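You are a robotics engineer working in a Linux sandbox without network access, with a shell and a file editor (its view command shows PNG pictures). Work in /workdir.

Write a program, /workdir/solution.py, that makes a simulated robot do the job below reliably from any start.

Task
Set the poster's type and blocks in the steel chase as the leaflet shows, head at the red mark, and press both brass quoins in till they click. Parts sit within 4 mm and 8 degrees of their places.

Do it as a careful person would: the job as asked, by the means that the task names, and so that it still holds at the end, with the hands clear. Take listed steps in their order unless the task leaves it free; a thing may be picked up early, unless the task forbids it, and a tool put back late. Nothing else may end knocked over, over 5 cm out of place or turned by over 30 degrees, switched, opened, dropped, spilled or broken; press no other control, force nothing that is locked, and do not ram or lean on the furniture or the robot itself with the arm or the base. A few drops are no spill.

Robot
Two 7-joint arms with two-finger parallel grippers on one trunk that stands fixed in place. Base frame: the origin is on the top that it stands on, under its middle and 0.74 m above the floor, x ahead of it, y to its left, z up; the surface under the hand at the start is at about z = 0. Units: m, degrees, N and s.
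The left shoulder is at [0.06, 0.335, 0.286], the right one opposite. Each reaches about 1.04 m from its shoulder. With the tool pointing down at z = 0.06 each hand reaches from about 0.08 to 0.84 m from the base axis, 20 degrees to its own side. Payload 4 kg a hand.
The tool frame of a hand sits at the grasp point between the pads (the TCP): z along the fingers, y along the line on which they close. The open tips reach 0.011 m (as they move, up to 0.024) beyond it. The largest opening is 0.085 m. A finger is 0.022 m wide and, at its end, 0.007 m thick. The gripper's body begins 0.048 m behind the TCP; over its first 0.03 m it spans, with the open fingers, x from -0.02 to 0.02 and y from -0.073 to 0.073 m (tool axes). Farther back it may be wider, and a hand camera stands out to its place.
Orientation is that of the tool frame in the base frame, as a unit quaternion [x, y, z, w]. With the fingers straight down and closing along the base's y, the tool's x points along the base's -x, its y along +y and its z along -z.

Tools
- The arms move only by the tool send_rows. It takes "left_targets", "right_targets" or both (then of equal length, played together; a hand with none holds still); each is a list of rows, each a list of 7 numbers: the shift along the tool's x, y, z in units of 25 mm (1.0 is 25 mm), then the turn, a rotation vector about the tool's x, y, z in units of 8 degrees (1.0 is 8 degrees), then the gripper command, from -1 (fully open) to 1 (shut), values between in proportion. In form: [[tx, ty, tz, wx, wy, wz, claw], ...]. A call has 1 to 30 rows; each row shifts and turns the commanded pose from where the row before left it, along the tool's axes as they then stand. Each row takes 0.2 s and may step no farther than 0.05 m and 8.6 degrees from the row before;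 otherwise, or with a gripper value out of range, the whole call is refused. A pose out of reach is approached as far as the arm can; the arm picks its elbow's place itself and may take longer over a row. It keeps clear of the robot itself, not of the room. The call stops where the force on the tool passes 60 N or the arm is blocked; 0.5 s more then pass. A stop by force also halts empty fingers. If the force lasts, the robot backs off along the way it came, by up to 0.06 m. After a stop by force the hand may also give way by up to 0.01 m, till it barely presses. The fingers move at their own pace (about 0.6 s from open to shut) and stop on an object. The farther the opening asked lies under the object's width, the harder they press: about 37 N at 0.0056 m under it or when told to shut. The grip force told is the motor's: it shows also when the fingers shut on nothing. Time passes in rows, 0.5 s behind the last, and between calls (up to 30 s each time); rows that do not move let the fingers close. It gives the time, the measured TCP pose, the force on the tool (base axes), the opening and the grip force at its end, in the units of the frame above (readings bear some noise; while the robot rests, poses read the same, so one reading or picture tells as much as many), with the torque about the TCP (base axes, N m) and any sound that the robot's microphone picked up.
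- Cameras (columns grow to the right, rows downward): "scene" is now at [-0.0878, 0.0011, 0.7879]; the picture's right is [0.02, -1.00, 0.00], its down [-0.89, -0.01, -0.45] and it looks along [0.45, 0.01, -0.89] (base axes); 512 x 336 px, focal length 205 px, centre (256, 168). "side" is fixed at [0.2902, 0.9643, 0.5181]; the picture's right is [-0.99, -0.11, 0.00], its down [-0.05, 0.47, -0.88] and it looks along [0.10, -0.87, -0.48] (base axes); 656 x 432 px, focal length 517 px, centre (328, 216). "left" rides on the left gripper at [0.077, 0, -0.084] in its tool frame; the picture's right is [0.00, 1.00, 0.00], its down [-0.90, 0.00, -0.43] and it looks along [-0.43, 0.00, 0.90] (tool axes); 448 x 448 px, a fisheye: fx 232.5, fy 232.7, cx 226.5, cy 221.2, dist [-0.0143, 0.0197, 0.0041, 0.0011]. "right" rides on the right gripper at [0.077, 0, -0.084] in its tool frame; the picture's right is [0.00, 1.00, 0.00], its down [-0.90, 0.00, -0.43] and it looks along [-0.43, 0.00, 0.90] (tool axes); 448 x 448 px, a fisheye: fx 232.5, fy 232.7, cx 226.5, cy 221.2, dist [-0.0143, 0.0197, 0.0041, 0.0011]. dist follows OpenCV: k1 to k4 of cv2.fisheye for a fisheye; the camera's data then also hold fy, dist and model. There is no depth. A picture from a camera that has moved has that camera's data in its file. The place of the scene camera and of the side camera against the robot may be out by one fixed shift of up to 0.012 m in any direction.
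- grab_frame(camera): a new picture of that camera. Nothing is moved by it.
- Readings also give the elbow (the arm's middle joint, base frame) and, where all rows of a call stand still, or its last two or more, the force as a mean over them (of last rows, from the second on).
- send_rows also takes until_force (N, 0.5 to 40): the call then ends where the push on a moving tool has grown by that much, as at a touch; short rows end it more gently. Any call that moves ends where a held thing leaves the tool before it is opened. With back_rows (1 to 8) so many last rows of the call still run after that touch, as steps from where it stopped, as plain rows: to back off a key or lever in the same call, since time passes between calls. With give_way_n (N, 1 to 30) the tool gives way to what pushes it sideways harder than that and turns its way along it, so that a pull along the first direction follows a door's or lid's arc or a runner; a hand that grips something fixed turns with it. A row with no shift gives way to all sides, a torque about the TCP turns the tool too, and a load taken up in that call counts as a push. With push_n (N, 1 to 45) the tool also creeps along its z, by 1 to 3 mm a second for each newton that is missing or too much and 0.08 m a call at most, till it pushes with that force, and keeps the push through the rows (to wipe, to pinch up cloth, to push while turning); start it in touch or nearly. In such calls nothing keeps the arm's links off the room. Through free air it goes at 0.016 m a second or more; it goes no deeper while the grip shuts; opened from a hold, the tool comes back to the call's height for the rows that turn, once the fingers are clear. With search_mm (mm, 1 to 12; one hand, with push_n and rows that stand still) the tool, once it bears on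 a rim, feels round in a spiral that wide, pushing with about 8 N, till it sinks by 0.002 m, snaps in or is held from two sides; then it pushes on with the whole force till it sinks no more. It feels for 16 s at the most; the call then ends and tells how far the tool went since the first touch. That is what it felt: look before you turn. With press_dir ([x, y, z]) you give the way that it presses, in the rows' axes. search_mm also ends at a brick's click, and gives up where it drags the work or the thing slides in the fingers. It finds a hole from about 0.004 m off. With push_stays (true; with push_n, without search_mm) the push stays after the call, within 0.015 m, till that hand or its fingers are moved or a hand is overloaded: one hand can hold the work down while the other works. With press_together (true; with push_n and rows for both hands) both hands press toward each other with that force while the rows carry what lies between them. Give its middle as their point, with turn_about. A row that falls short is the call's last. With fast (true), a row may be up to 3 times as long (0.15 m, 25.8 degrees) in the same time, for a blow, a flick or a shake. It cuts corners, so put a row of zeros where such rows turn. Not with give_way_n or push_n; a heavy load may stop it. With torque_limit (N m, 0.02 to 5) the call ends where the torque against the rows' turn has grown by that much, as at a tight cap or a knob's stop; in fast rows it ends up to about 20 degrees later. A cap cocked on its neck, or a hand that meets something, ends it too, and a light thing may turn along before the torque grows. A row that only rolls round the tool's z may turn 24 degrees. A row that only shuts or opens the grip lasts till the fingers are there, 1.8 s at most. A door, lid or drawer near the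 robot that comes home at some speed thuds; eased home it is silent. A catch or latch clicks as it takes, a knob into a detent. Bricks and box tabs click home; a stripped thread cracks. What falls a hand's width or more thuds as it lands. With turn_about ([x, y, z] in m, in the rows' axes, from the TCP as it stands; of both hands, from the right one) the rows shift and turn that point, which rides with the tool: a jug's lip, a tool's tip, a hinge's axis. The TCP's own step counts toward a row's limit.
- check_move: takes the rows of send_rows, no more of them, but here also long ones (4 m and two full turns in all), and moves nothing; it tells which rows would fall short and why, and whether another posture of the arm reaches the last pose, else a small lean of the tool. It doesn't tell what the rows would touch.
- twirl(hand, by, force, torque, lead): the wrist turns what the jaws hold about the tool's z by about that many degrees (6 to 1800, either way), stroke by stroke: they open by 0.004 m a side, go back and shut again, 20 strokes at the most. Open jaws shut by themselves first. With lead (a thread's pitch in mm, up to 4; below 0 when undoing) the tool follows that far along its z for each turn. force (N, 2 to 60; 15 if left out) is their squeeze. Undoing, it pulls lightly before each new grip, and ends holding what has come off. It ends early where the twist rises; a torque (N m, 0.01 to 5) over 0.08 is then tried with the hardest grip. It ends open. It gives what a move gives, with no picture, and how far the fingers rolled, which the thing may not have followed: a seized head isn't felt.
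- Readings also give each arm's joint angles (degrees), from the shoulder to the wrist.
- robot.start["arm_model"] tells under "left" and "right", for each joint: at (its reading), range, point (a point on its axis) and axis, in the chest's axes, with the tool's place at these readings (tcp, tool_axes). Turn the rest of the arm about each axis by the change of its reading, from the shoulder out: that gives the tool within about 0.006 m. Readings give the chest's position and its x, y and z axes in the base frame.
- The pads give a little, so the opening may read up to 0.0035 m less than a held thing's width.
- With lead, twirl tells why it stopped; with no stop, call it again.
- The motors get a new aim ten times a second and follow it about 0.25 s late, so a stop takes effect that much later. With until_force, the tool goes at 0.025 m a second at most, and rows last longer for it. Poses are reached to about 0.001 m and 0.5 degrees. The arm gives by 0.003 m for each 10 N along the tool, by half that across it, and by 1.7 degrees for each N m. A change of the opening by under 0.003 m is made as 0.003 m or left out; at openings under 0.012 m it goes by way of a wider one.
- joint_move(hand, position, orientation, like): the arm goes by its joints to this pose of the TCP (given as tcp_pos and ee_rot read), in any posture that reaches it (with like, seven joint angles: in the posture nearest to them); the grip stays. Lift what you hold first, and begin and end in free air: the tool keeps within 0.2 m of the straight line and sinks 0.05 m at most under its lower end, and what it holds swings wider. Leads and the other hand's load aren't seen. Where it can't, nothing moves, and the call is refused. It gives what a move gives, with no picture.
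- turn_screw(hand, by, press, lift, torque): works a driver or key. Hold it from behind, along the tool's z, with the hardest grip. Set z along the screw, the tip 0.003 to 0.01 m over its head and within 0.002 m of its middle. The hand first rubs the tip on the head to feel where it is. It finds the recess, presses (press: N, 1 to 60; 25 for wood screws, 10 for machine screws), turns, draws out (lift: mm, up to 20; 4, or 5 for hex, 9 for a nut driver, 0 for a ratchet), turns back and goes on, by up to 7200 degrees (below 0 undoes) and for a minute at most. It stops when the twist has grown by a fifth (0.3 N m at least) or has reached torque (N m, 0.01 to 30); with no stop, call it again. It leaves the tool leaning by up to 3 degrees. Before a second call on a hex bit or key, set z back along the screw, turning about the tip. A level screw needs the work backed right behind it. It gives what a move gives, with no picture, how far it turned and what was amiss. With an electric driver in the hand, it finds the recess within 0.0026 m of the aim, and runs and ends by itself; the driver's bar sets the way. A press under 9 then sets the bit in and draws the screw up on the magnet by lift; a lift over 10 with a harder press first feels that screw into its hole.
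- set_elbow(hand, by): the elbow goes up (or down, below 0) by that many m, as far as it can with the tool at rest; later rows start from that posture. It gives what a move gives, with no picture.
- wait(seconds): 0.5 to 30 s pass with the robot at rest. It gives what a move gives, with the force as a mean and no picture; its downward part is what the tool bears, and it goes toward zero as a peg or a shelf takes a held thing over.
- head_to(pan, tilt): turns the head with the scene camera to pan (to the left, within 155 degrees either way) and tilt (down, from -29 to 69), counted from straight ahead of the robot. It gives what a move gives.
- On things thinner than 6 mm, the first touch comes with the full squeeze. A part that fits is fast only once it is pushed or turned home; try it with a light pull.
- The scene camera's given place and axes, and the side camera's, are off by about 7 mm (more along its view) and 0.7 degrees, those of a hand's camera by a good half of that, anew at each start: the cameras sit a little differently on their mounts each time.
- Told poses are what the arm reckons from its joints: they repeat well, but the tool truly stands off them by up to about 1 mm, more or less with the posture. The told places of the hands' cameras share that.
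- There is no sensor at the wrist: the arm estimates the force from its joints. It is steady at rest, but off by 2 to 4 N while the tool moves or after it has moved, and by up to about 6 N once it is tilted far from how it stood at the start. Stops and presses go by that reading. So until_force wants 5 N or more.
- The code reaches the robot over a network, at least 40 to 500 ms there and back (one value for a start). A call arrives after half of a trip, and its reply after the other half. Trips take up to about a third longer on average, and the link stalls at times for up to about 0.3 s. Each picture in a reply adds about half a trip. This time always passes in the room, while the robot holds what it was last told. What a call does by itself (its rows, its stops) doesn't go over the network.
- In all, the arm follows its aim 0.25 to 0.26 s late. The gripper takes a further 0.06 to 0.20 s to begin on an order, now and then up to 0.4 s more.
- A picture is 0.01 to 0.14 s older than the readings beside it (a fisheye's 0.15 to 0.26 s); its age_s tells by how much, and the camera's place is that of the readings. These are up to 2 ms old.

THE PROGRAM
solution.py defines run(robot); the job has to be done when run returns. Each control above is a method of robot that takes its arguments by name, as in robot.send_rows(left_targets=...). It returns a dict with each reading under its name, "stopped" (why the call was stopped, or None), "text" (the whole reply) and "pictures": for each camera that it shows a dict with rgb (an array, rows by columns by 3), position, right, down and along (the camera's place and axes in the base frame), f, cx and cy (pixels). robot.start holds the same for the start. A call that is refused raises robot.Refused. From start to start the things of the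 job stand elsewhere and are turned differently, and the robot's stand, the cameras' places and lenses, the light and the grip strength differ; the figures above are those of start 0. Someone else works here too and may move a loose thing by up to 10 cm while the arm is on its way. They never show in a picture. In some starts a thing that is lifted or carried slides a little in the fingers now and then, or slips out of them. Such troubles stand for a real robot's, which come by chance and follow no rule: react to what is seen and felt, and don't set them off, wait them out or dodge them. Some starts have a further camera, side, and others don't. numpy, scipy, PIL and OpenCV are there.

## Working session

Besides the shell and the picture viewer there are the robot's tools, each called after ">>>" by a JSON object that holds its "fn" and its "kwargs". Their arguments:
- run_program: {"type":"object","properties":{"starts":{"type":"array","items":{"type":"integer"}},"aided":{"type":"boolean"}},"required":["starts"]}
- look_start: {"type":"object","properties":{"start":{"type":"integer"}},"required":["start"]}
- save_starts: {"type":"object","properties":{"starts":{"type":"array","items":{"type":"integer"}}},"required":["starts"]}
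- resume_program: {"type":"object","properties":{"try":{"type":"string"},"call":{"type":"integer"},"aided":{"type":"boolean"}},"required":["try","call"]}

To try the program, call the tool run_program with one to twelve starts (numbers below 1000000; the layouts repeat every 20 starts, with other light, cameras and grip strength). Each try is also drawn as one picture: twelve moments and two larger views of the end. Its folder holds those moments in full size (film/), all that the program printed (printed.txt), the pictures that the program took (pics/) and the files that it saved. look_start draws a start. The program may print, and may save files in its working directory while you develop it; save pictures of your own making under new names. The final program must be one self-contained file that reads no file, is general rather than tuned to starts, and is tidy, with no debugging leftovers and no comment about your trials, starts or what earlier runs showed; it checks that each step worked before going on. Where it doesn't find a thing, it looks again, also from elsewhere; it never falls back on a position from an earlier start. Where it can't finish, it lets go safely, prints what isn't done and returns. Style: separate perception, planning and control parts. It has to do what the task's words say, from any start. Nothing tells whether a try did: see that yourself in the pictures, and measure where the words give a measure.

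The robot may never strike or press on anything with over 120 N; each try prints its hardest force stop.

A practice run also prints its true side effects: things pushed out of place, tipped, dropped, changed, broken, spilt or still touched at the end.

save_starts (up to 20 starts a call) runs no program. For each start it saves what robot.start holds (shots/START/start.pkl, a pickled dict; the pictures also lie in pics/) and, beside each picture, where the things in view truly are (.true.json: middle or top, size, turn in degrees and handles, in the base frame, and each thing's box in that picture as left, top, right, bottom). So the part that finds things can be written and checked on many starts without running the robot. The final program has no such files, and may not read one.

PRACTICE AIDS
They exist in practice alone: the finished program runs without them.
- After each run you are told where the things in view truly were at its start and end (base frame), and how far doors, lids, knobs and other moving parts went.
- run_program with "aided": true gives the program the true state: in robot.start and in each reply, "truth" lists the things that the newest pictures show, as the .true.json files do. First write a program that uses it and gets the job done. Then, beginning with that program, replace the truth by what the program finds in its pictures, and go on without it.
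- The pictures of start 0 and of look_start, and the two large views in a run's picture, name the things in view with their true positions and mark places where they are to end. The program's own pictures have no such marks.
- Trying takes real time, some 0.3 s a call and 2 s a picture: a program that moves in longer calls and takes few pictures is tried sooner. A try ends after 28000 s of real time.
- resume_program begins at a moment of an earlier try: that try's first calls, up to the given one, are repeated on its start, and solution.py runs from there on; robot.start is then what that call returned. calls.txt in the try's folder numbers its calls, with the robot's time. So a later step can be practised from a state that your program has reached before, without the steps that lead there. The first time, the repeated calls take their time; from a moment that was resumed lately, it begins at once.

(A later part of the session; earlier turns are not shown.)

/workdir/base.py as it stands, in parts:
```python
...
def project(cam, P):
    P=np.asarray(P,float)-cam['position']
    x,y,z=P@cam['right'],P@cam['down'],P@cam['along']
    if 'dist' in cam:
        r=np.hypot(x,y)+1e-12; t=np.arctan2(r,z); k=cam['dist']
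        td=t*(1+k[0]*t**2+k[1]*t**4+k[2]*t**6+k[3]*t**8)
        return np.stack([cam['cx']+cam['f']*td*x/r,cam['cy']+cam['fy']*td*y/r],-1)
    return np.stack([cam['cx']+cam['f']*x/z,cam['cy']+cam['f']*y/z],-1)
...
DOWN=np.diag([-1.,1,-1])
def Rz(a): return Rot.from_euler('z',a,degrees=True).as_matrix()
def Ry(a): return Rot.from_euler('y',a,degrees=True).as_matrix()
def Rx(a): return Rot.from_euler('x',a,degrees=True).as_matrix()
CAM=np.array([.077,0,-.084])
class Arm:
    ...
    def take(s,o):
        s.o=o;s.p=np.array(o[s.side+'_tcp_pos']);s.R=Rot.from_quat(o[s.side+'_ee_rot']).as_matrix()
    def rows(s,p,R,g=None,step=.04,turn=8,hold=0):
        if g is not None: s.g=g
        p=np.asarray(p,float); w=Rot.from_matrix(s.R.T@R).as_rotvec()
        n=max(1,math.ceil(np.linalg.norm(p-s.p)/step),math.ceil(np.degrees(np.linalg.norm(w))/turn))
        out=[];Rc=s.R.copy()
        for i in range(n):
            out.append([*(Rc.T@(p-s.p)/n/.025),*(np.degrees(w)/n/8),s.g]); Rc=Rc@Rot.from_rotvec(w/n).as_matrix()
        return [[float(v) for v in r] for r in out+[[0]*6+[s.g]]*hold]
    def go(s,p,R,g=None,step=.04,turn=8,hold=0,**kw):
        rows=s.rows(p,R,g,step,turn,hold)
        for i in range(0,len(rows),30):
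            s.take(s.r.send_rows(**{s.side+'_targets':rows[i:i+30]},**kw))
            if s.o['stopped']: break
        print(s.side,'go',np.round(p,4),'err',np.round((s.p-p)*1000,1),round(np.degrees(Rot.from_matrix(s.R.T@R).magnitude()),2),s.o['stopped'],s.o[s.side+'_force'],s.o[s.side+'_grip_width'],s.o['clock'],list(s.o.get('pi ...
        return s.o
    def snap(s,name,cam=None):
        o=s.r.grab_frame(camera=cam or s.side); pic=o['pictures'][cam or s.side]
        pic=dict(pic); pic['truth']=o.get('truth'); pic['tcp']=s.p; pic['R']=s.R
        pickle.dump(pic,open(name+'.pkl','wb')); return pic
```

View /workdir/v/a.png

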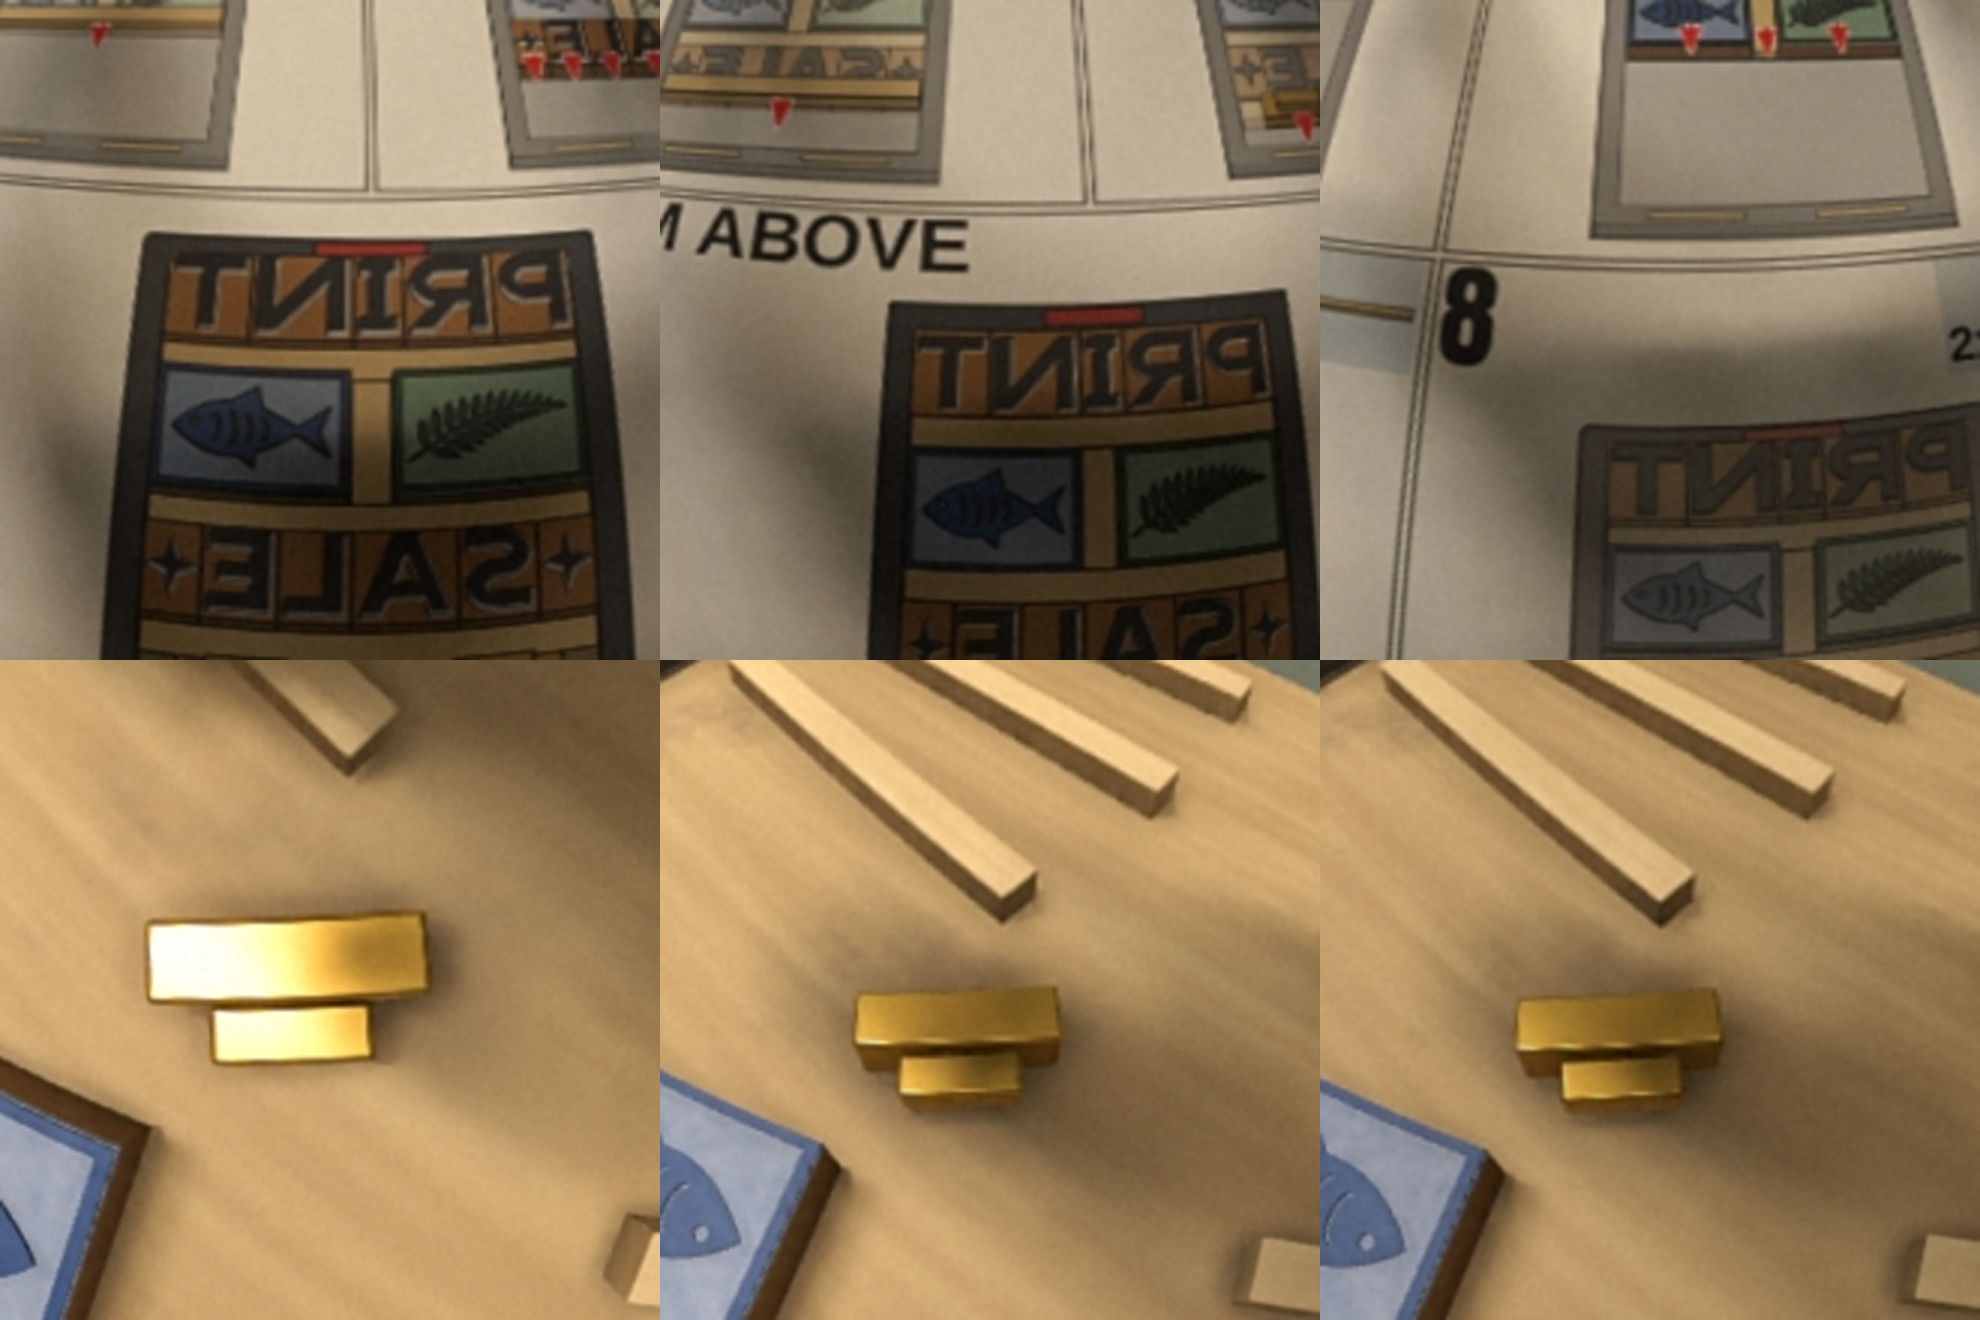

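View /workdir/runs/004_start0/film.png

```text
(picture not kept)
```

```bash
cd /workdir; cat base.py > solution.py; cat >> solution.py <<'E'
import sys
def run(robot):
    sys.stdout=open('log.txt','w')
    a=Arm(robot,'right')
    b=Arm(robot,'left')
    p=np.array([0.4,0.08,0.1])
    for i in range(4): a.go(p,DOWN,hold=1)
    print('zero rows')
    for i in range(3):
        o=robot.send_rows(right_targets=[[0,0,0,0,0,0,-1]]*2); print(o['right_tcp_pos'],o['right_ee_rot'])
    print('small steps 0.3mm in x')
    for i in range(10):
        o=robot.send_rows(right_targets=[[0.012*(1 if i<5 else -1),0,0,0,0,0,-1],[0,0,0,0,0,0,-1]]); print(o['right_tcp_pos'],o['right_ee_rot'])
    a.take(o)
    print(o.keys())
    print(robot.check_move(right_targets=a.rows([0.18,-0.3,0.05],DOWN)))
    print(robot.check_move(right_targets=a.rows([0.2,0.42,0.05],DOWN)))
    print(robot.check_move(right_targets=a.rows([0.3,0.0,0.05],DOWN)))
    print(robot.check_move(right_targets=a.rows([0.4,0.0,0.1],Rz(150)@DOWN)))
    print(robot.check_move(right_targets=a.rows([0.067,0.212,0.04],Rz(-90)@DOWN)))
    k=0
    def views(a,lst):
        nonlocal k
        for c,h,yaw,tilt in lst:
            R=Rz(yaw)@Ry(-tilt)@DOWN
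            cam=np.array([*c,h])+Rz(yaw)@np.array([-h*math.tan(math.radians(tilt)),0,0])
            a.go(cam-R@CAM,R,hold=2); print(a.o[a.side+'_joint angles'],a.o[a.side+'_elbow'])
            pic=a.snap('c%02d'%k); pic['q']=a.o[a.side+'_joint angles']; pic['side']=a.side; pickle.dump(pic,open('c%02d.pkl'%k,'wb')); k+=1
    c=(0.37,0.08)
    views(a,[(c,.22,0,0),(c,.22,-60,0),(c,.22,-120,0),(c,.22,-180,0),(c,.22,-240,0),(c,.22,-285,0),(c,.15,-270,0),(c,.18,-180,20),(c,.15,-90,0),(c,.2,-90,25),(c,.2,-90,-20),(c,.32,-30,0),(c,.2,0,25),((.43,.25),.15,-30,0),((.4,.25),.15,-120,0),((.3,-.1),.2,-120,0),((.4,-.15),.2,-90,0),((.45,-.2),.15,-90,0)])
    a.go([0.4,-0.3,0.25],Rz(-90)@DOWN)
    views(b,[((.43,.42),.2,-45,0),((.43,.42),.15,-90,0),((.49,.5),.14,-150,0),((.4,.36),.14,-200,0),((.42,.28),.14,-270,0),((.36,.3),.14,-180,0),((.3,.2),.15,-180,0),(c,.22,-180,0),(c,.22,-270,0),(c,.22,-120,0)])
    sys.stdout.close(); sys.stdout=sys.__stdout__
E
```

```text
(no output)
```

>>> {"fn": "run_program", "kwargs": {"starts": [0], "aided": true}}

```text
start 0: the program ran to its end; ended at 96 s after 79 calls; force stops 0; side effects: none; picture: runs/005_start0/film.png
truly, at the start (base frame, m): steel chase middle [0.37, 0.08, 0.014], turned -90.0 degrees; wood letter p middle [0.37, 0.305, 0.018], turned -84.0 degrees; wood letter r middle [0.132, 0.257, 0.012], turned -167.0 degrees; wood letter i middle [0.315, 0.372, 0.018], turned -41.0 degrees; wood letter n middle [0.465, 0.305, 0.018], turned -97.0 degrees; wood letter t middle [0.491, 0.504, 0.018], turned 44.0 degrees; long spacing stick middle [0.48, -0.13, 0.013], turned -89.0 degrees; fern picture block middle [0.216, -0.088, 0.017], turned -164.0 degrees; short spacing stick middle [0.318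, -0.326, 0.013], turned -160.0 degrees; fish picture block middle [0.235, -0.192, 0.018], turned 113.0 degrees; long spacing stick middle [0.422, -0.13, 0.013], turned -92.0 degrees; star ornament middle [0.43, 0.365, 0.018], turned -36.0 degrees; wood letter s middle [0.241, 0.234, 0.018], turned -164.0 degrees; wood letter a middle [0.443, 0.224, 0.018], turned 111.0 degrees; wood letter l middle [0.37, 0.23, 0.018], turned -93.0 degrees; wood letter e middle [0.37, 0.38, 0.018], turned -99.0 degrees
truly, at the end (base frame, m): steel chase middle [0.37, 0.08, 0.014], turned -90.0 degrees; wood letter p middle [0.37, 0.305, 0.018], turned -84.0 degrees; wood letter r middle [0.132, 0.257, 0.012], turned -167.0 degrees; wood letter i middle [0.315, 0.372, 0.018], turned -41.0 degrees; wood letter n middle [0.465, 0.305, 0.018], turned -97.0 degrees; wood letter t middle [0.491, 0.504, 0.018], turned 44.0 degrees; long spacing stick middle [0.48, -0.13, 0.013], turned -89.0 degrees; fern picture block middle [0.216, -0.088, 0.017], turned -164.0 degrees; short spacing stick middle [0.318, -0.326, 0.013], turned -160.0 degrees; fish picture block middle [0.235, -0.192, 0.018], turned 113.0 degrees; long spacing stick middle [0.422, -0.13, 0.013], turned -92.0 degrees; star ornament middle [0.43, 0.365, 0.018], turned -36.0 degrees; wood letter s middle [0.291, 0.217, 0.018], turned -166.0 degrees; wood letter a middle [0.443, 0.224, 0.018], turned 111.0 degrees; wood letter l middle [0.37, 0.23, 0.018], turned -93.0 degrees; wood letter e middle [0.37, 0.38, 0.018], turned -99.0 degrees
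```

```bash
cd /workdir; cat runs/005_start0/log.txt | cut -c1-700
```

```text
right go [0.4  0.08 0.1 ] err [ 0.2 -0.4 -0.6] 0.11 None [-0.2, 0.2, 0.1] 0.0853 2.4 []
right go [0.4  0.08 0.1 ] err [0.2 0.9 0.5] 0.0 None [-0.4, -0.5, 1.2] 0.0853 3.4 []
right go [0.4  0.08 0.1 ] err [ 0.  -0.9  0.2] 0.0 None [-0.4, -0.3, 1.3] 0.0853 4.3 []
right go [0.4  0.08 0.1 ] err [ 0.1  0.3 -0.2] 0.0 None [0.1, -0.2, 2.0] 0.0853 5.3 []
zero rows
[0.4002, 0.0802, 0.0999] [0.0, 1.0, 0.0, 0.0]
[0.4002, 0.0803, 0.0999] [0.0, 1.0, 0.0, 0.0]
[0.4002, 0.0802, 0.0999] [0.0, 1.0, 0.0, 0.0]
small steps 0.3mm in x
[0.4002, 0.0802, 0.0999] [0.0, 1.0, 0.0, 0.0]
[0.3991, 0.0805, 0.0999] [0.0, 1.0, 0.0, 0.0]
[0.3992, 0.0804, 0.0998] [0.0, 1.0, 0.0, 0.0]
[0.3992, 0.0804, 0.0999] [0.0, 1.0, 0.0, 0.0]
[0.3983, 0.0805, 0.1001] [0.0, 1.0, 0.0, 0.0]
[0.3986, 0.0803, 0.0998] [0.0, 1.0, 0.0, 0.0]
[0.3986, 0.0803, 0.0999] [0.0, 1.0, 0.0, 0.0]
[0.3999, 0.0801, 0.0998] [0.001, 1.0, 0.0, 0.0]
[0.3998, 0.0801, 0.0998] [0.0, 1.0, 0.0, 0.0]
[0.3998, 0.0801, 0.0998] [0.0, 1.0, 0.0, 0.0]
dict_keys(['stopped', 'text', 'clock', 'left_tcp_pos', 'left_ee_rot', 'left_force', 'left_ft_torque', 'left_grip_width', 'left_finger_force', 'left_joint angles', 'left_elbow', 'right_tcp_pos', 'right_ee_rot', 'right_force', 'right_ft_torque', 'right_grip_width', 'right_finger_force', 'right_joint angles', 'right_elbow', "right joints allow a turn about the tool's z of", 'chest position', 'chest axes', 'head pan, tilt', 'truth', 'pictures'])
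{'stopped': None, 'text': 'right hand would fall short: row 9, 10, 11, 12 (row 9: joint 4 at its end (1 is at the shoulder); short by 0.009 m and 0.0 degrees; no clear posture reaches the last pose from here; it does with the tool turned by [-21.0, 21.0, 0.0] degrees about the base axes)', 'right hand would fall short': 'row 9, 10, 11, 12 (row 9: joint 4 at its end (1 is at the shoulder); short by 0.009 m and 0.0 degrees; no clear posture reaches the last pose from here; it does with the tool turned by [-21.0, 21.0, 0.0] degrees about the base axes)', 'truth': [{'name': 'steel chase', 'centre': [0.37, 0.08, 0.014], 'size': [0.185, 0.221, 0.016], 'yaw': -90.0, 'tilt': 0, 'foot_top_z': [0.006,
{'stopped': None, 'text': 'right hand would fall short: row 9, 10 (row 9: the arm would meet the other arm; short by 0.017 m and 0.0 degrees; no clear posture reaches the last pose from here)', 'right hand would fall short': 'row 9, 10 (row 9: the arm would meet the other arm; short by 0.017 m and 0.0 degrees; no clear posture reaches the last pose from here)', 'truth': [{'name': 'steel chase', 'centre': [0.37, 0.08, 0.014], 'size': [0.185, 0.221, 0.016], 'yaw': -90.0, 'tilt': 0, 'foot_top_z': [0.006, 0.022]}, {'name': 'wood letter p', 'centre': [0.37, 0.305, 0.018], 'size': [0.032, 0.04, 0.023], 'yaw': -84.0, 'tilt': 0, 'foot_top_z': [0.006, 0.029]}, {'name': 'wood letter r', 'centre': [0.1
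{'stopped': None, 'text': 'every row is in reach', 'every row is in reach': '', 'truth': [{'name': 'steel chase', 'centre': [0.37, 0.08, 0.014], 'size': [0.185, 0.221, 0.016], 'yaw': -90.0, 'tilt': 0, 'foot_top_z': [0.006, 0.022]}, {'name': 'wood letter p', 'centre': [0.37, 0.305, 0.018], 'size': [0.032, 0.04, 0.023], 'yaw': -84.0, 'tilt': 0, 'foot_top_z': [0.006, 0.029]}, {'name': 'wood letter r', 'centre': [0.132, 0.257, 0.012], 'size': [0.035, 0.04, 0.023], 'yaw': -167.0, 'tilt': 0, 'foot_top_z': [0.0, 0.023]}, {'name': 'wood letter i', 'centre': [0.315, 0.372, 0.018], 'size': [0.019, 0.04, 0.023], 'yaw': -41.0, 'tilt': 0, 'foot_top_z': [0.006, 0.029]}, {'name': 'wood letter n', 'centre':
{'stopped': None, 'text': 'right hand would fall short: row 14, 15, 16, 17, 18, 19 (row 14: joint 7 at its end (1 is at the shoulder); short by 0.004 m and 8.0 degrees; another posture of the arm reaches the last pose)', 'right hand would fall short': 'row 14, 15, 16, 17, 18, 19 (row 14: joint 7 at its end (1 is at the shoulder); short by 0.004 m and 8.0 degrees; another posture of the arm reaches the last pose)', 'truth': [{'name': 'steel chase', 'centre': [0.37, 0.08, 0.014], 'size': [0.185, 0.221, 0.016], 'yaw': -90.0, 'tilt': 0, 'foot_top_z': [0.006, 0.022]}, {'name': 'wood letter p', 'centre': [0.37, 0.305, 0.018], 'size': [0.032, 0.04, 0.023], 'yaw': -84.0, 'tilt': 0, 'foot_top_z': [0.
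{'stopped': None, 'text': "right hand would fall short: row 11, 12 (row 11: the arm would meet the robot's body; short by 0.028 m and 7.0 degrees; no clear posture reaches the last pose from here; it does with the tool turned by [15.0, 0.0, 0.0] degrees about the base axes)", 'right hand would fall short': "row 11, 12 (row 11: the arm would meet the robot's body; short by 0.028 m and 7.0 degrees; no clear posture reaches the last pose from here; it does with the tool turned by [15.0, 0.0, 0.0] degrees about the base axes)", 'truth': [{'name': 'steel chase', 'centre': [0.37, 0.08, 0.014], 'size': [0.185, 0.221, 0.016], 'yaw': -90.0, 'tilt': 0, 'foot_top_z': [0.006, 0.022]}, {'name': 'wood let
right go [0.447 0.08  0.136] err [-0.1 -0.3 -0.6] 0.0 None [-1.3, -1.9, 0.0] 0.0853 19.8 []
[39.2, 43.9, -13.6, 74.9, 10.6, 62.4, 125.9] [0.289, -0.15, 0.5901]
right go [0.4085 0.0133 0.136 ] err [0.3 0.1 0.1] 0.15 None [-1.2, -0.7, 0.2] 0.0853 22.6 []
[45.2, 34.2, 1.2, 92.5, -0.9, 53.2, 76.5] [0.231, -0.1662, 0.634]
right go [0.3315 0.0133 0.136 ] err [ 0.2 -0.   0.8] 0.36 None [-0.2, -0.8, 0.4] 0.0853 25.2 []
[63.4, 29.1, 17.2, 103.4, -11.1, 49.0, 18.9] [0.157, -0.1482, 0.6531]
right go [0.293 0.08  0.136] err [-0.6  0.3 -0.4] 0.38 None [0.8, -1.5, 0.6] 0.0853 27.9 []
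[81.6, 35.1, 32.6, 96.6, -21.8, 55.1, -40.8] [0.102, -0.089, 0.6279]
right go [0.3315 0.1467 0.136 ] err [-0.2 -0.1 -0.1] 0.15 None [0.3, -2.2, 0.8] 0.0853 30.6 []
[84.9, 47.2, 46.8, 80.2, -35.3, 67.8, -94.0] [0.0952, -0.0199, 0.568]
right go [0.3899 0.1544 0.136 ] err [-0.5 -0.4  0.1] 0.34 None [-0.4, -0.5, 0.7] 0.0853 32.9 []
[81.1, 54.3, 55.9, 71.3, -44.2, 75.6, -132.2] [0.1208, 0.01, 0.527]
right go [0.37  0.157 0.066] err [ 0.7  0.1 -0.6] 0.35 None [-0.7, -1.1, 2.5] 0.0853 34.4 []
[81.5, 57.6, 49.6, 76.6, -44.7, 66.2, -117.3] [0.1198, 0.0231, 0.5071]
right go [0.3344 0.08   0.1274] err [-0.  -0.7  0.1] 0.27 None [0.5, -0.8, 1.5] 0.0853 37.9 []
[60.6, 45.7, 25.2, 79.0, -31.5, 77.3, -27.6] [0.2139, -0.0688, 0.5779]
right go [0.37  0.003 0.066] err [0.1 0.2 0.1] 0.33 None [0.3, 0.1, 1.0] 0.0853 41.4 []
[51.7, 37.7, 6.9, 103.1, -6.3, 39.9, 48.7] [0.224, -0.1309, 0.6181]
right go [0.37   0.068  0.1564] err [ 0.1 -0.4  0.8] 0.47 None [-0.7, -0.8, 0.1] 0.0853 43.4 []
[66.6, 49.7, 15.5, 63.6, 2.5, 87.9, 35.0] [0.193, -0.036, 0.5569]
right go [ 0.37   -0.0364  0.0947] err [-0.2 -0.3  0.2] 0.38 None [-1.1, 0.8, 0.2] 0.0853 45.9 []
[19.2, 29.8, -16.1, 120.0, -23.4, 22.1, 78.7] [0.258, -0.2671, 0.6519]
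right go [0.4367 0.0415 0.236 ] err [ 0.3 -0.1  0.2] 0.26 None [-0.4, -0.6, -0.8] 0.0853 48.6 []
[35.4, 34.3, -16.0, 73.6, 9.1, 73.6, 98.6] [0.2549, -0.1979, 0.6339]
right go [0.382  0.08   0.1564] err [-0.2  0.1  0.1] 0.23 None [1.0, -1.0, 1.0] 0.0853 50.7 []
[59.2, 31.6, -8.4, 100.3, 40.1, 45.0, 85.8] [0.1768, -0.144, 0.6448]
right go [0.4967 0.2115 0.066 ] err [ 0.1  0.2 -0.5] 0.09 None [0.2, -0.5, 0.3] 0.0853 53.0 []
[47.1, 68.8, -15.7, 34.5, 14.9, 77.9, 94.0] [0.3308, -0.0471, 0.44]
right go [0.3615 0.1833 0.066 ] err [ 0.1 -0.5 -0.4] 0.43 None [0.8, -1.2, -0.1] 0.0853 56.5 []
[60.6, 51.6, 2.3, 71.5, -2.1, 56.6, 2.2] [0.227, -0.0451, 0.547]
right go [ 0.2615 -0.1667  0.116 ] err [-1.7  0.4  1. ] 0.25 None [-0.2, -1.1, 0.3] 0.0853 59.6 []
[41.1, 13.2, 2.5, 135.5, -1.1, 31.6, 22.2] [0.136, -0.2711, 0.695]
right go [ 0.4   -0.227  0.116] err [ 1.1 -0.7  0.4] 0.23 None [-0.2, -0.6, 0.6] 0.0853 61.5 []
[2.7, 24.2, -18.1, 118.7, 11.7, 38.9, 61.5] [0.2309, -0.3279, 0.67]
right go [ 0.45  -0.277  0.066] err [-0.6  0.3 -0.2] 0.3 None [-0.1, 0.4, 1.0] 0.0853 63.2 []
[-3.3, 33.7, -15.2, 114.7, 15.3, 33.6, 67.5] [0.292, -0.3491, 0.6371]
right go [ 0.4  -0.3   0.25] err [-0.9 -0.5  0. ] 0.44 None [-0.6, 0.0, 0.9] 0.0853 64.9 []
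left go [0.4844 0.3656 0.116 ] err [-0.1 -0.3 -0.4] 0.21 None [0.2, 2.1, 0.2] 0.0853 67.1 []
[10.1, 30.4, 21.3, 107.0, -14.9, 45.5, -115.8] [0.273, 0.2981, 0.647]
left go [0.43  0.343 0.066] err [ 0.7 -0.8 -0.2] 0.2 None [0.2, 1.7, 0.6] 0.0853 69.4 []
[3.5, 30.6, 7.6, 119.7, -7.5, 30.2, -80.6] [0.275, 0.3221, 0.6469]
left go [0.4233 0.4615 0.056 ] err [0.2 0.7 0.5] 0.17 None [-0.1, 0.9, 0.2] 0.0853 72.1 []
[-28.4, 33.9, -11.5, 116.6, 12.7, 30.7, -22.3] [0.2632, 0.4459, 0.6361]
left go [0.3276 0.3863 0.056 ] err [-0.5  0.4 -0.4] 0.3 None [0.9, 1.9, 1.3] 0.0853 74.6 []
[-28.8, 27.4, -21.1, 137.0, 29.3, 19.3, 2.2] [0.225, 0.4272, 0.6609]
left go [0.42  0.357 0.056] err [ 0.2  0.3 -0.1] 0.11 None [-1.3, 1.3, 0.9] 0.0853 77.6 []
[-34.4, 39.6, -42.6, 120.5, 45.2, 37.3, 50.3] [0.2749, 0.4861, 0.6129]
left go [0.283 0.3   0.056] err [-0.5  0.  -0. ] 0.43 None [-0.8, 1.4, 0.7] 0.0853 82.0 []
[-15.5, 26.4, -29.8, 144.9, 47.4, 17.5, -57.5] [0.2361, 0.385, 0.664]
left go [0.223 0.2   0.066] err [47.4 74.1 -6.9] 0.36 None [0.7, 2.7, -0.1] 0.0853 84.7 []
[-35.3, 59.3, -85.8, 145.0, 74.0, 63.0, -104.6] [0.3459, 0.5467, 0.5062]
left go [0.293 0.08  0.136] err [ 0.3 -0.1  0. ] 0.38 None [0.1, 2.0, 0.9] 0.0853 87.0 []
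[-3.6, 52.9, -86.4, 118.5, 57.2, 70.6, -107.8] [0.3899, 0.362, 0.5449]
left go [0.37  0.157 0.136] err [-0.3  0.6 -0.3] 0.4 None [-0.8, 0.4, 1.7] 0.0853 90.5 []
[-17.9, 71.9, -103.2, 116.9, 68.2, 93.0, -11.9] [0.4349, 0.465, 0.423]
left go [0.3315 0.0133 0.136 ] err [ 0.8  0.3 -0.3] 0.2 None [-0.4, 1.3, 0.6] 0.0853 95.4 []
[7.2, 48.8, -71.5, 105.2, 51.3, 66.3, -157.1] [0.3712, 0.2999, 0.567]
```

```bash
cd /workdir; python3 -c "
import torch" 2>&1 | tail -1; pip list 2>/dev/null | tr '\n' ';' | tr -s ' ' | cut -c1-900; which gcc g++; free -g | head -2
python3 -c "
import pickle,cv2,numpy as np,glob
d='runs/005_start0/'
L=lambda k:pickle.load(open(d+'c%02d.pkl'%k,'rb'))['rgb'][:,:,::-1]
up=lambda i:cv2.resize(i,None,fx=2,fy=2,interpolation=cv2.INTER_CUBIC)
g=lambda i:(255*(i/255.)**0.7).astype(np.uint8)
cv2.imwrite('v/a.png',np.vstack([np.hstack([up(g(L(19))),up(g(L(16)))]),np.hstack([up(g(L(22)))[:560],up(g(L(14)))[:560]])]))
"
```

```text
ModuleNotFoundError: No module named 'torch'
               total        used        free      shared  buff/cache   available
Mem:               3           0           3           0           0           3which: no gcc in (/usr/local/sbin:/usr/local/bin:/usr/sbin:/usr/bin:/sbin:/bin)
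which: no g++ in (/usr/local/sbin:/usr/local/bin:/usr/sbin:/usr/bin:/sbin:/bin)
```

View /workdir/v/a.png

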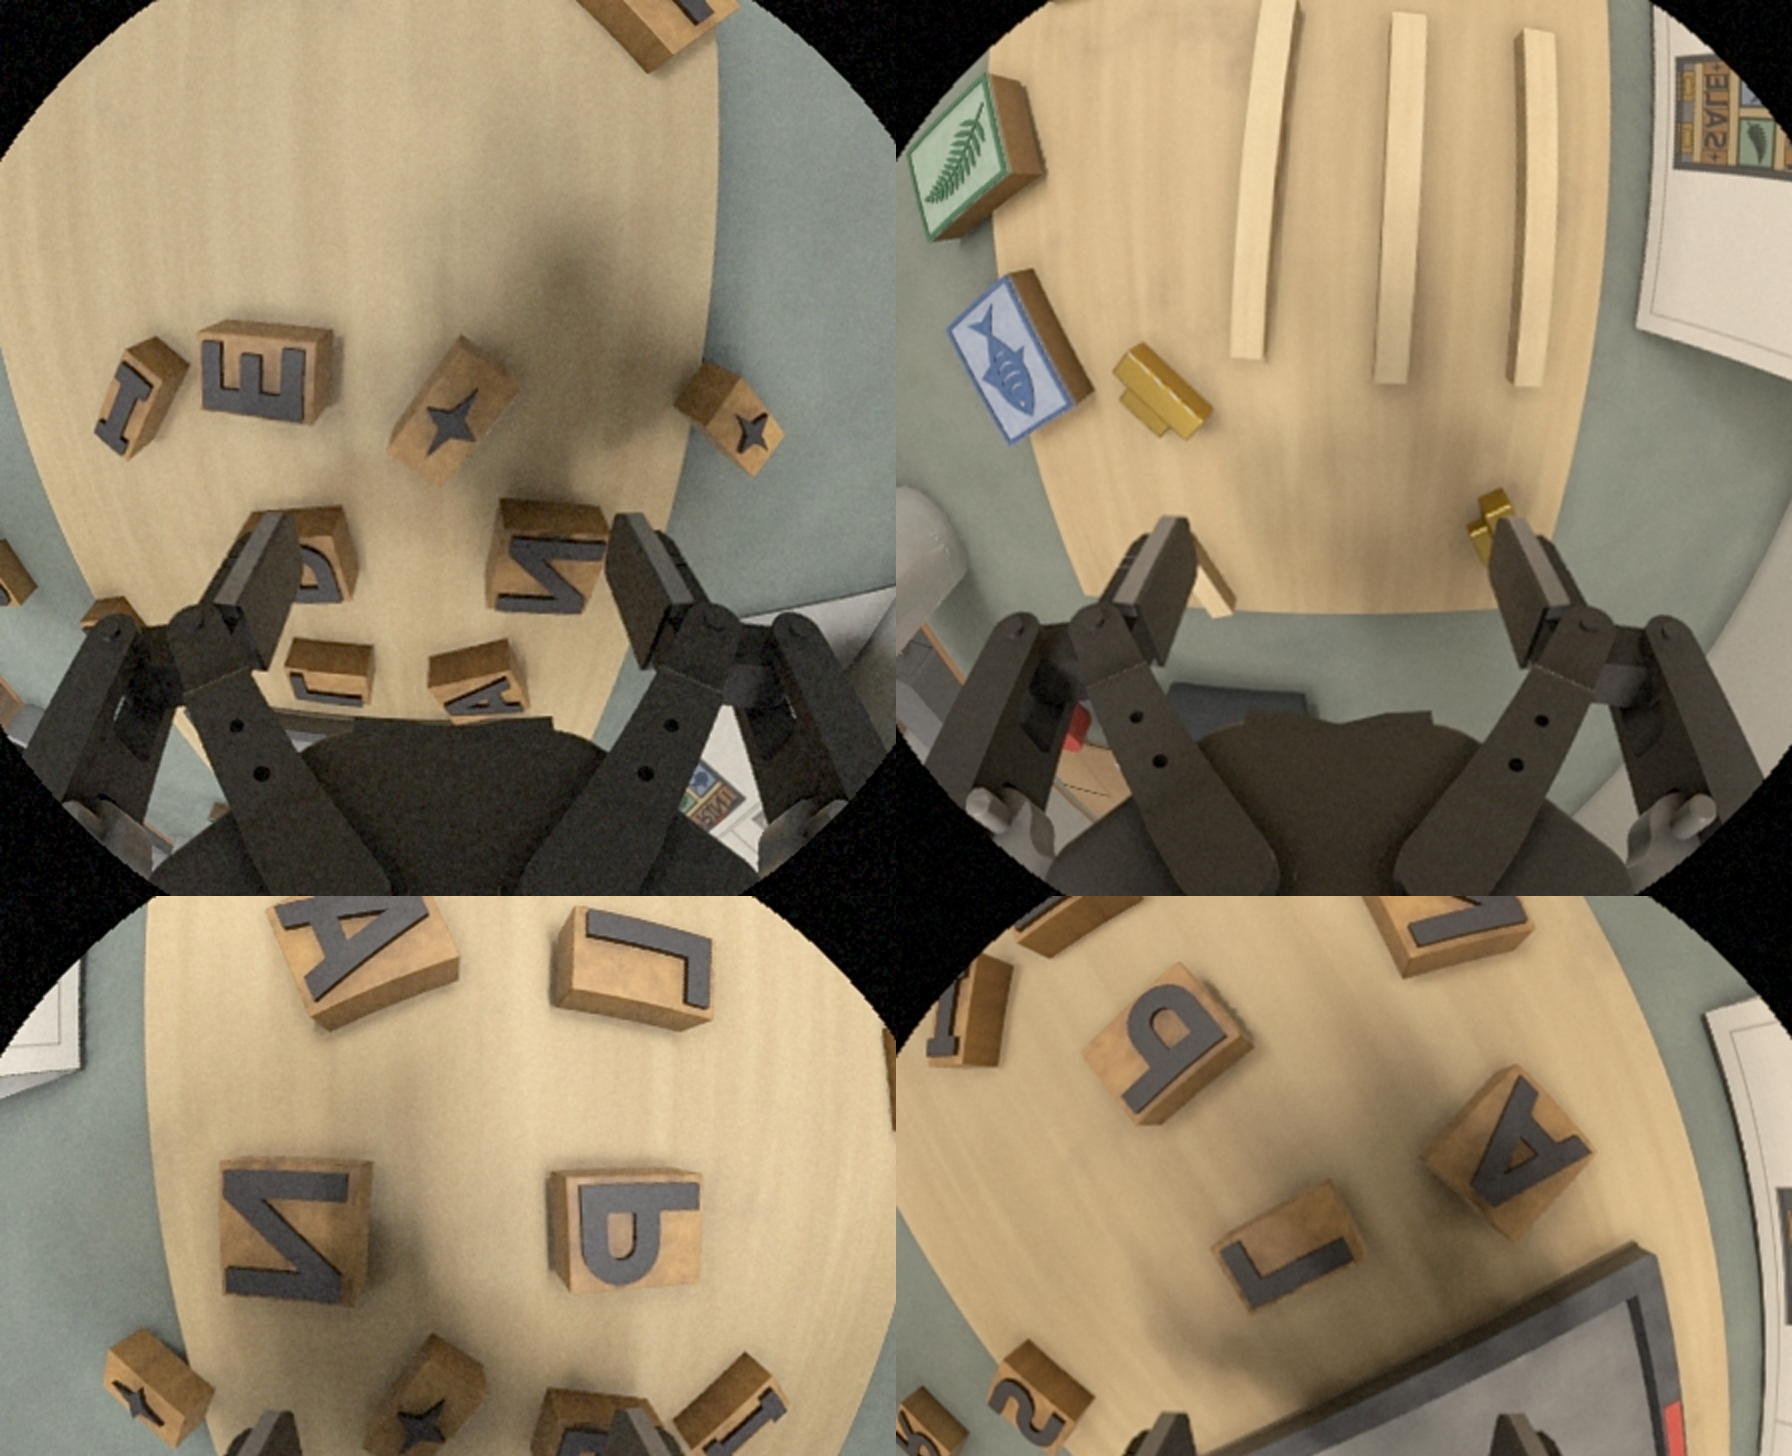

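```bash
cd /workdir; cat > met.py <<'E'
from base import *
from scipy.optimize import least_squares
import scipy.sparse as sp
def load(f):
    p=pickle.load(open(f,'rb')); p['img']=np.sqrt(p['rgb'].astype(np.float32)/255)*255; p['img']=p['rgb'].astype(np.float32); return p
def corr(cam,d):
    "d: 3 translation (mm) + 3 rotation (deg) in camera axes"
    M=np.stack([cam['right'],cam['down'],cam['along']],1); c=dict(cam)
    c['position']=cam['position']+M@(np.asarray(d[:3])/1000); M=M@Rot.from_rotvec(np.radians(d[3:6])).as_matrix()
    c['right'],c['down'],c['along']=M.T
    if len(d)>6: c['f']=cam['f']+d[6]; c['fy']=cam['fy']+d[6]; c['cx']=cam['cx']+d[7]; c['cy']=cam['cy']+d[8]
    return c
def samp(img,uv): 
    uv=uv.astype(np.float32); return cv2.remap(img,uv[...,0],uv[...,1],cv2.INTER_CUBIC,borderMode=cv2.BORDER_REPLICATE)
def ortho(cam,R,c,hw,hh,z,res):
    "object frame mm; returns picture with x right, y up"
    xs=np.arange(-hw,hw+1e-6,res); ys=np.arange(hh,-hh-1e-6,-res); X,Y=np.meshgrid(xs,ys)
    P=np.stack([X,Y,np.full_like(X,z)],-1)/1000@R.T+c
    return samp(cam['img'],project(cam,P))
def box_edges(lo,hi):
    out=[];I=np.eye(3);lo=np.array(lo,float);hi=np.array(hi,float)
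    for a in range(3):
        b,c=(a+1)%3,(a+2)%3
        for sb in(0,1):
            for sc in(0,1):
                p=lo.copy();p[b]=(lo,hi)[sb][b];p[c]=(lo,hi)[sc][c];q=p.copy();q[a]=hi[a]
                out.append((p,q,I[b]*(2*sb-1),I[c]*(2*sc-1)))
    return out
def rect(x0,x1,y0,y1,z):
    c=[(x0,y0,z),(x1,y0,z),(x1,y1,z),(x0,y1,z)];Z=(0,0,1)
    return [(c[i],c[(i+1)%4],Z,Z) for i in range(4)]
def hit(P,eye,boxes,sh=0.15):
    out=np.zeros(len(P),bool);D=eye-P;D=np.where(abs(D)<1e-9,1e-9,D)
    for lo,hi in boxes:
        t0=(np.array(lo)+sh-P)/D;t1=(np.array(hi)-sh-P)/D
        out|=np.maximum(np.minimum(t0,t1).max(1),0)<np.minimum(np.maximum(t0,t1).min(1),1)
    return out
def freemask(uv):
    u,v=uv[...,0],uv[...,1]
    return (u>4)&(u<443)&(v>4)&(np.hypot(u-224,v-224)<250)&((v<250)|((abs(u-227)<68)&(v<345))|((abs(u-227)>135)&(v<295)))
def search(cam,P,T,rad,thr=3):
    uv=project(cam,P);t=project(cam,P+T*1e-4)-uv;t/=np.linalg.norm(t,axis=1)[:,None]+1e-12;n=np.stack([-t[:,1],t[:,0]],1)
    s=np.arange(-rad-1,rad+1.01,.25)
    prof=sum(samp(cam['img'],uv[:,None]+s[None,:,None]*n[:,None]+k*t[:,None]) for k in(-1.5,-.5,.5,1.5))/4
    g=np.linalg.norm(prof[:,4:]-prof[:,:-4],axis=2);s=s[2:-2]
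    pk=(g[:,1:-1]>=g[:,:-2])&(g[:,1:-1]>g[:,2:])
    sc=pk*g[:,1:-1]*np.exp(-.5*(s[1:-1]/(rad*.6))**2);i=sc.argmax(1)+1;r=np.arange(len(i))
    a,b,c=g[r,i-1],g[r,i],g[r,i+1];off=s[i]+.125*(a-c)/(a-2*b+c-1e-9)
    ok=(sc.max(1)>0)&(b>thr*2)&freemask(uv)
    return ok,uv+off[:,None]*n,n,b
class Prob:
    def __init__(s): s.val={};s.sig={};s.items=[];s.init={}
    def var(s,k,v,sig): s.val[k]=np.array(v,float);s.init[k]=np.array(v,float);s.sig[k]=np.broadcast_to(np.array(sig,float),s.val[k].shape)
    def geom(s,it,V):
        cam,ck,vk,fn,sk,pk=it[:6]
        E,boxes=fn(V[sk]);E=np.array(E,float);p=V[pk]
        R=Rz(p[3])@Rx(p[4])@Ry(p[5]);return corr(corr(cam,V[ck]),V[vk]),E,boxes,R,p[:3]/1000
    def match(s,rad,step=2.):
        s.obs=[]
        for it in s.items:
            cam,E,boxes,R,c=s.geom(it,s.val)
            L=np.linalg.norm(E[:,1]-E[:,0],axis=1);idx=[];fr=[]
            for i,l in enumerate(L):
                n=max(1,int((l-2)/step));idx+=[i]*n;fr+=list(.5+(np.arange(n)-(n-1)/2)*step/l)
            idx=np.array(idx);fr=np.array(fr)[:,None]
            P=E[idx,0]*(1-fr)+E[idx,1]*fr;T=(E[idx,1]-E[idx,0])/L[idx,None];eye=R.T@(cam['position']-c)*1000
            D=eye-P;D/=np.linalg.norm(D,axis=1)[:,None]
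            c1,c2=(D*E[idx,2]).sum(1),(D*E[idx,3]).sum(1)
            vis=(np.maximum(c1,c2)>.1)&(np.minimum(abs(c1),abs(c2))>.12)&~hit(P,eye,boxes)
            ok,uv,n,g=search(cam,P/1000@R.T+c,T@R.T,rad);ok&=vis
            if ok.sum()>5: s.obs.append((it,idx[ok],fr[ok],uv[ok],n[ok],np.minimum(g[ok]/25,1)))
    def res(s,o,V):
        it,idx,fr,uv,n,w=o;cam,E,_,R,c=s.geom(it,V)
        return ((project(cam,(E[idx,0]*(1-fr)+E[idx,1]*fr)/1000@R.T+c)-uv)*n).sum(1)
    def step(s,scale):
        off={};N=0
        for k,v in s.val.items(): off[k]=N;N+=len(v)
        Js=[]
        for o in s.obs:
            r=s.res(o,s.val);cols=[];J=[]
            for k in(o[0][1],o[0][2],o[0][4],o[0][5]):
                for j in range(len(s.val[k])):
                    if s.sig[k][j]<1e-4: continue
                    V=dict(s.val);V[k]=V[k].copy();V[k][j]+=.01;J.append((s.res(o,V)-r)/.01);cols.append(off[k]+j)
            Js.append((r,np.array(J).T,np.array(cols),o[5]))
        d=np.zeros(N);sig=np.concatenate([np.maximum(s.sig[k],1e-5) for k in s.val]);dev=np.concatenate([s.val[k]-s.init[k] for k in s.val])
        for _ in range(5):
            H=np.diag(1/sig**2);g=dev/sig**2
            for r,J,cols,w in Js:
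                w=w/(1+((r+J@d[cols])/scale)**2)/.5**2;H[np.ix_(cols,cols)]+=J.T@(J*w[:,None]);g[cols]+=J.T@(w*r)
            d=-np.linalg.solve(H,g)
        for k in s.val: s.val[k]=s.val[k]+d[off[k]:off[k]+len(s.val[k])]
        s.sd={k:np.sqrt(np.diag(np.linalg.inv(H)))[off[k]:off[k]+len(s.val[k])] for k in s.val} if N<400 else {}
        return np.median(abs(np.concatenate([r+J@d[c] for r,J,c,w in Js])))
    def run(s,rads,step=2.):
        for rad in rads: s.match(rad,step);m=s.step(max(.3,rad/5))
        print('median res',round(m,3))
def chase(v):
    W,L,w,l,zt,zf,rx,ry0,ry1,y0,y1,ya,yb=v
    E=rect(-W,W,-L,L,zt)+rect(-w,w,-l,l,zt)+rect(-w,w,-l,l,zf)+rect(-rx,rx,ry0,ry1,zt+.1)+rect(y0,y1,ya,yb,zt+.1)+rect(-y1,-y0,ya,yb,zt+.1)
    return E,[((-W,-L,0),(-w,L,zt)),((w,-L,0),(W,L,zt)),((-W,-L,0),(W,-l,zt)),((-W,l,0),(W,L,zt))]
np.set_printoptions(precision=2,suppress=True,linewidth=160)
E
cat > m1.py <<'E'
from met import *
ims=[ortho(load('runs/005_start0/c%02d.pkl'%k),Rz(-90),np.array([.37,.08,.006]),110,125,16,.4) for k in (0,3,6)]
cv2.imwrite('v/a.png',(255*(np.clip(np.hstack(ims),0,255)/255)**.7)[:,:,::-1])
E
python3 m1.py
```

```text
[ WARN:0@0.902] global loadsave.cpp:1063 imwrite_ Unsupported depth image for selected encoder is fallbacked to CV_8U.
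```

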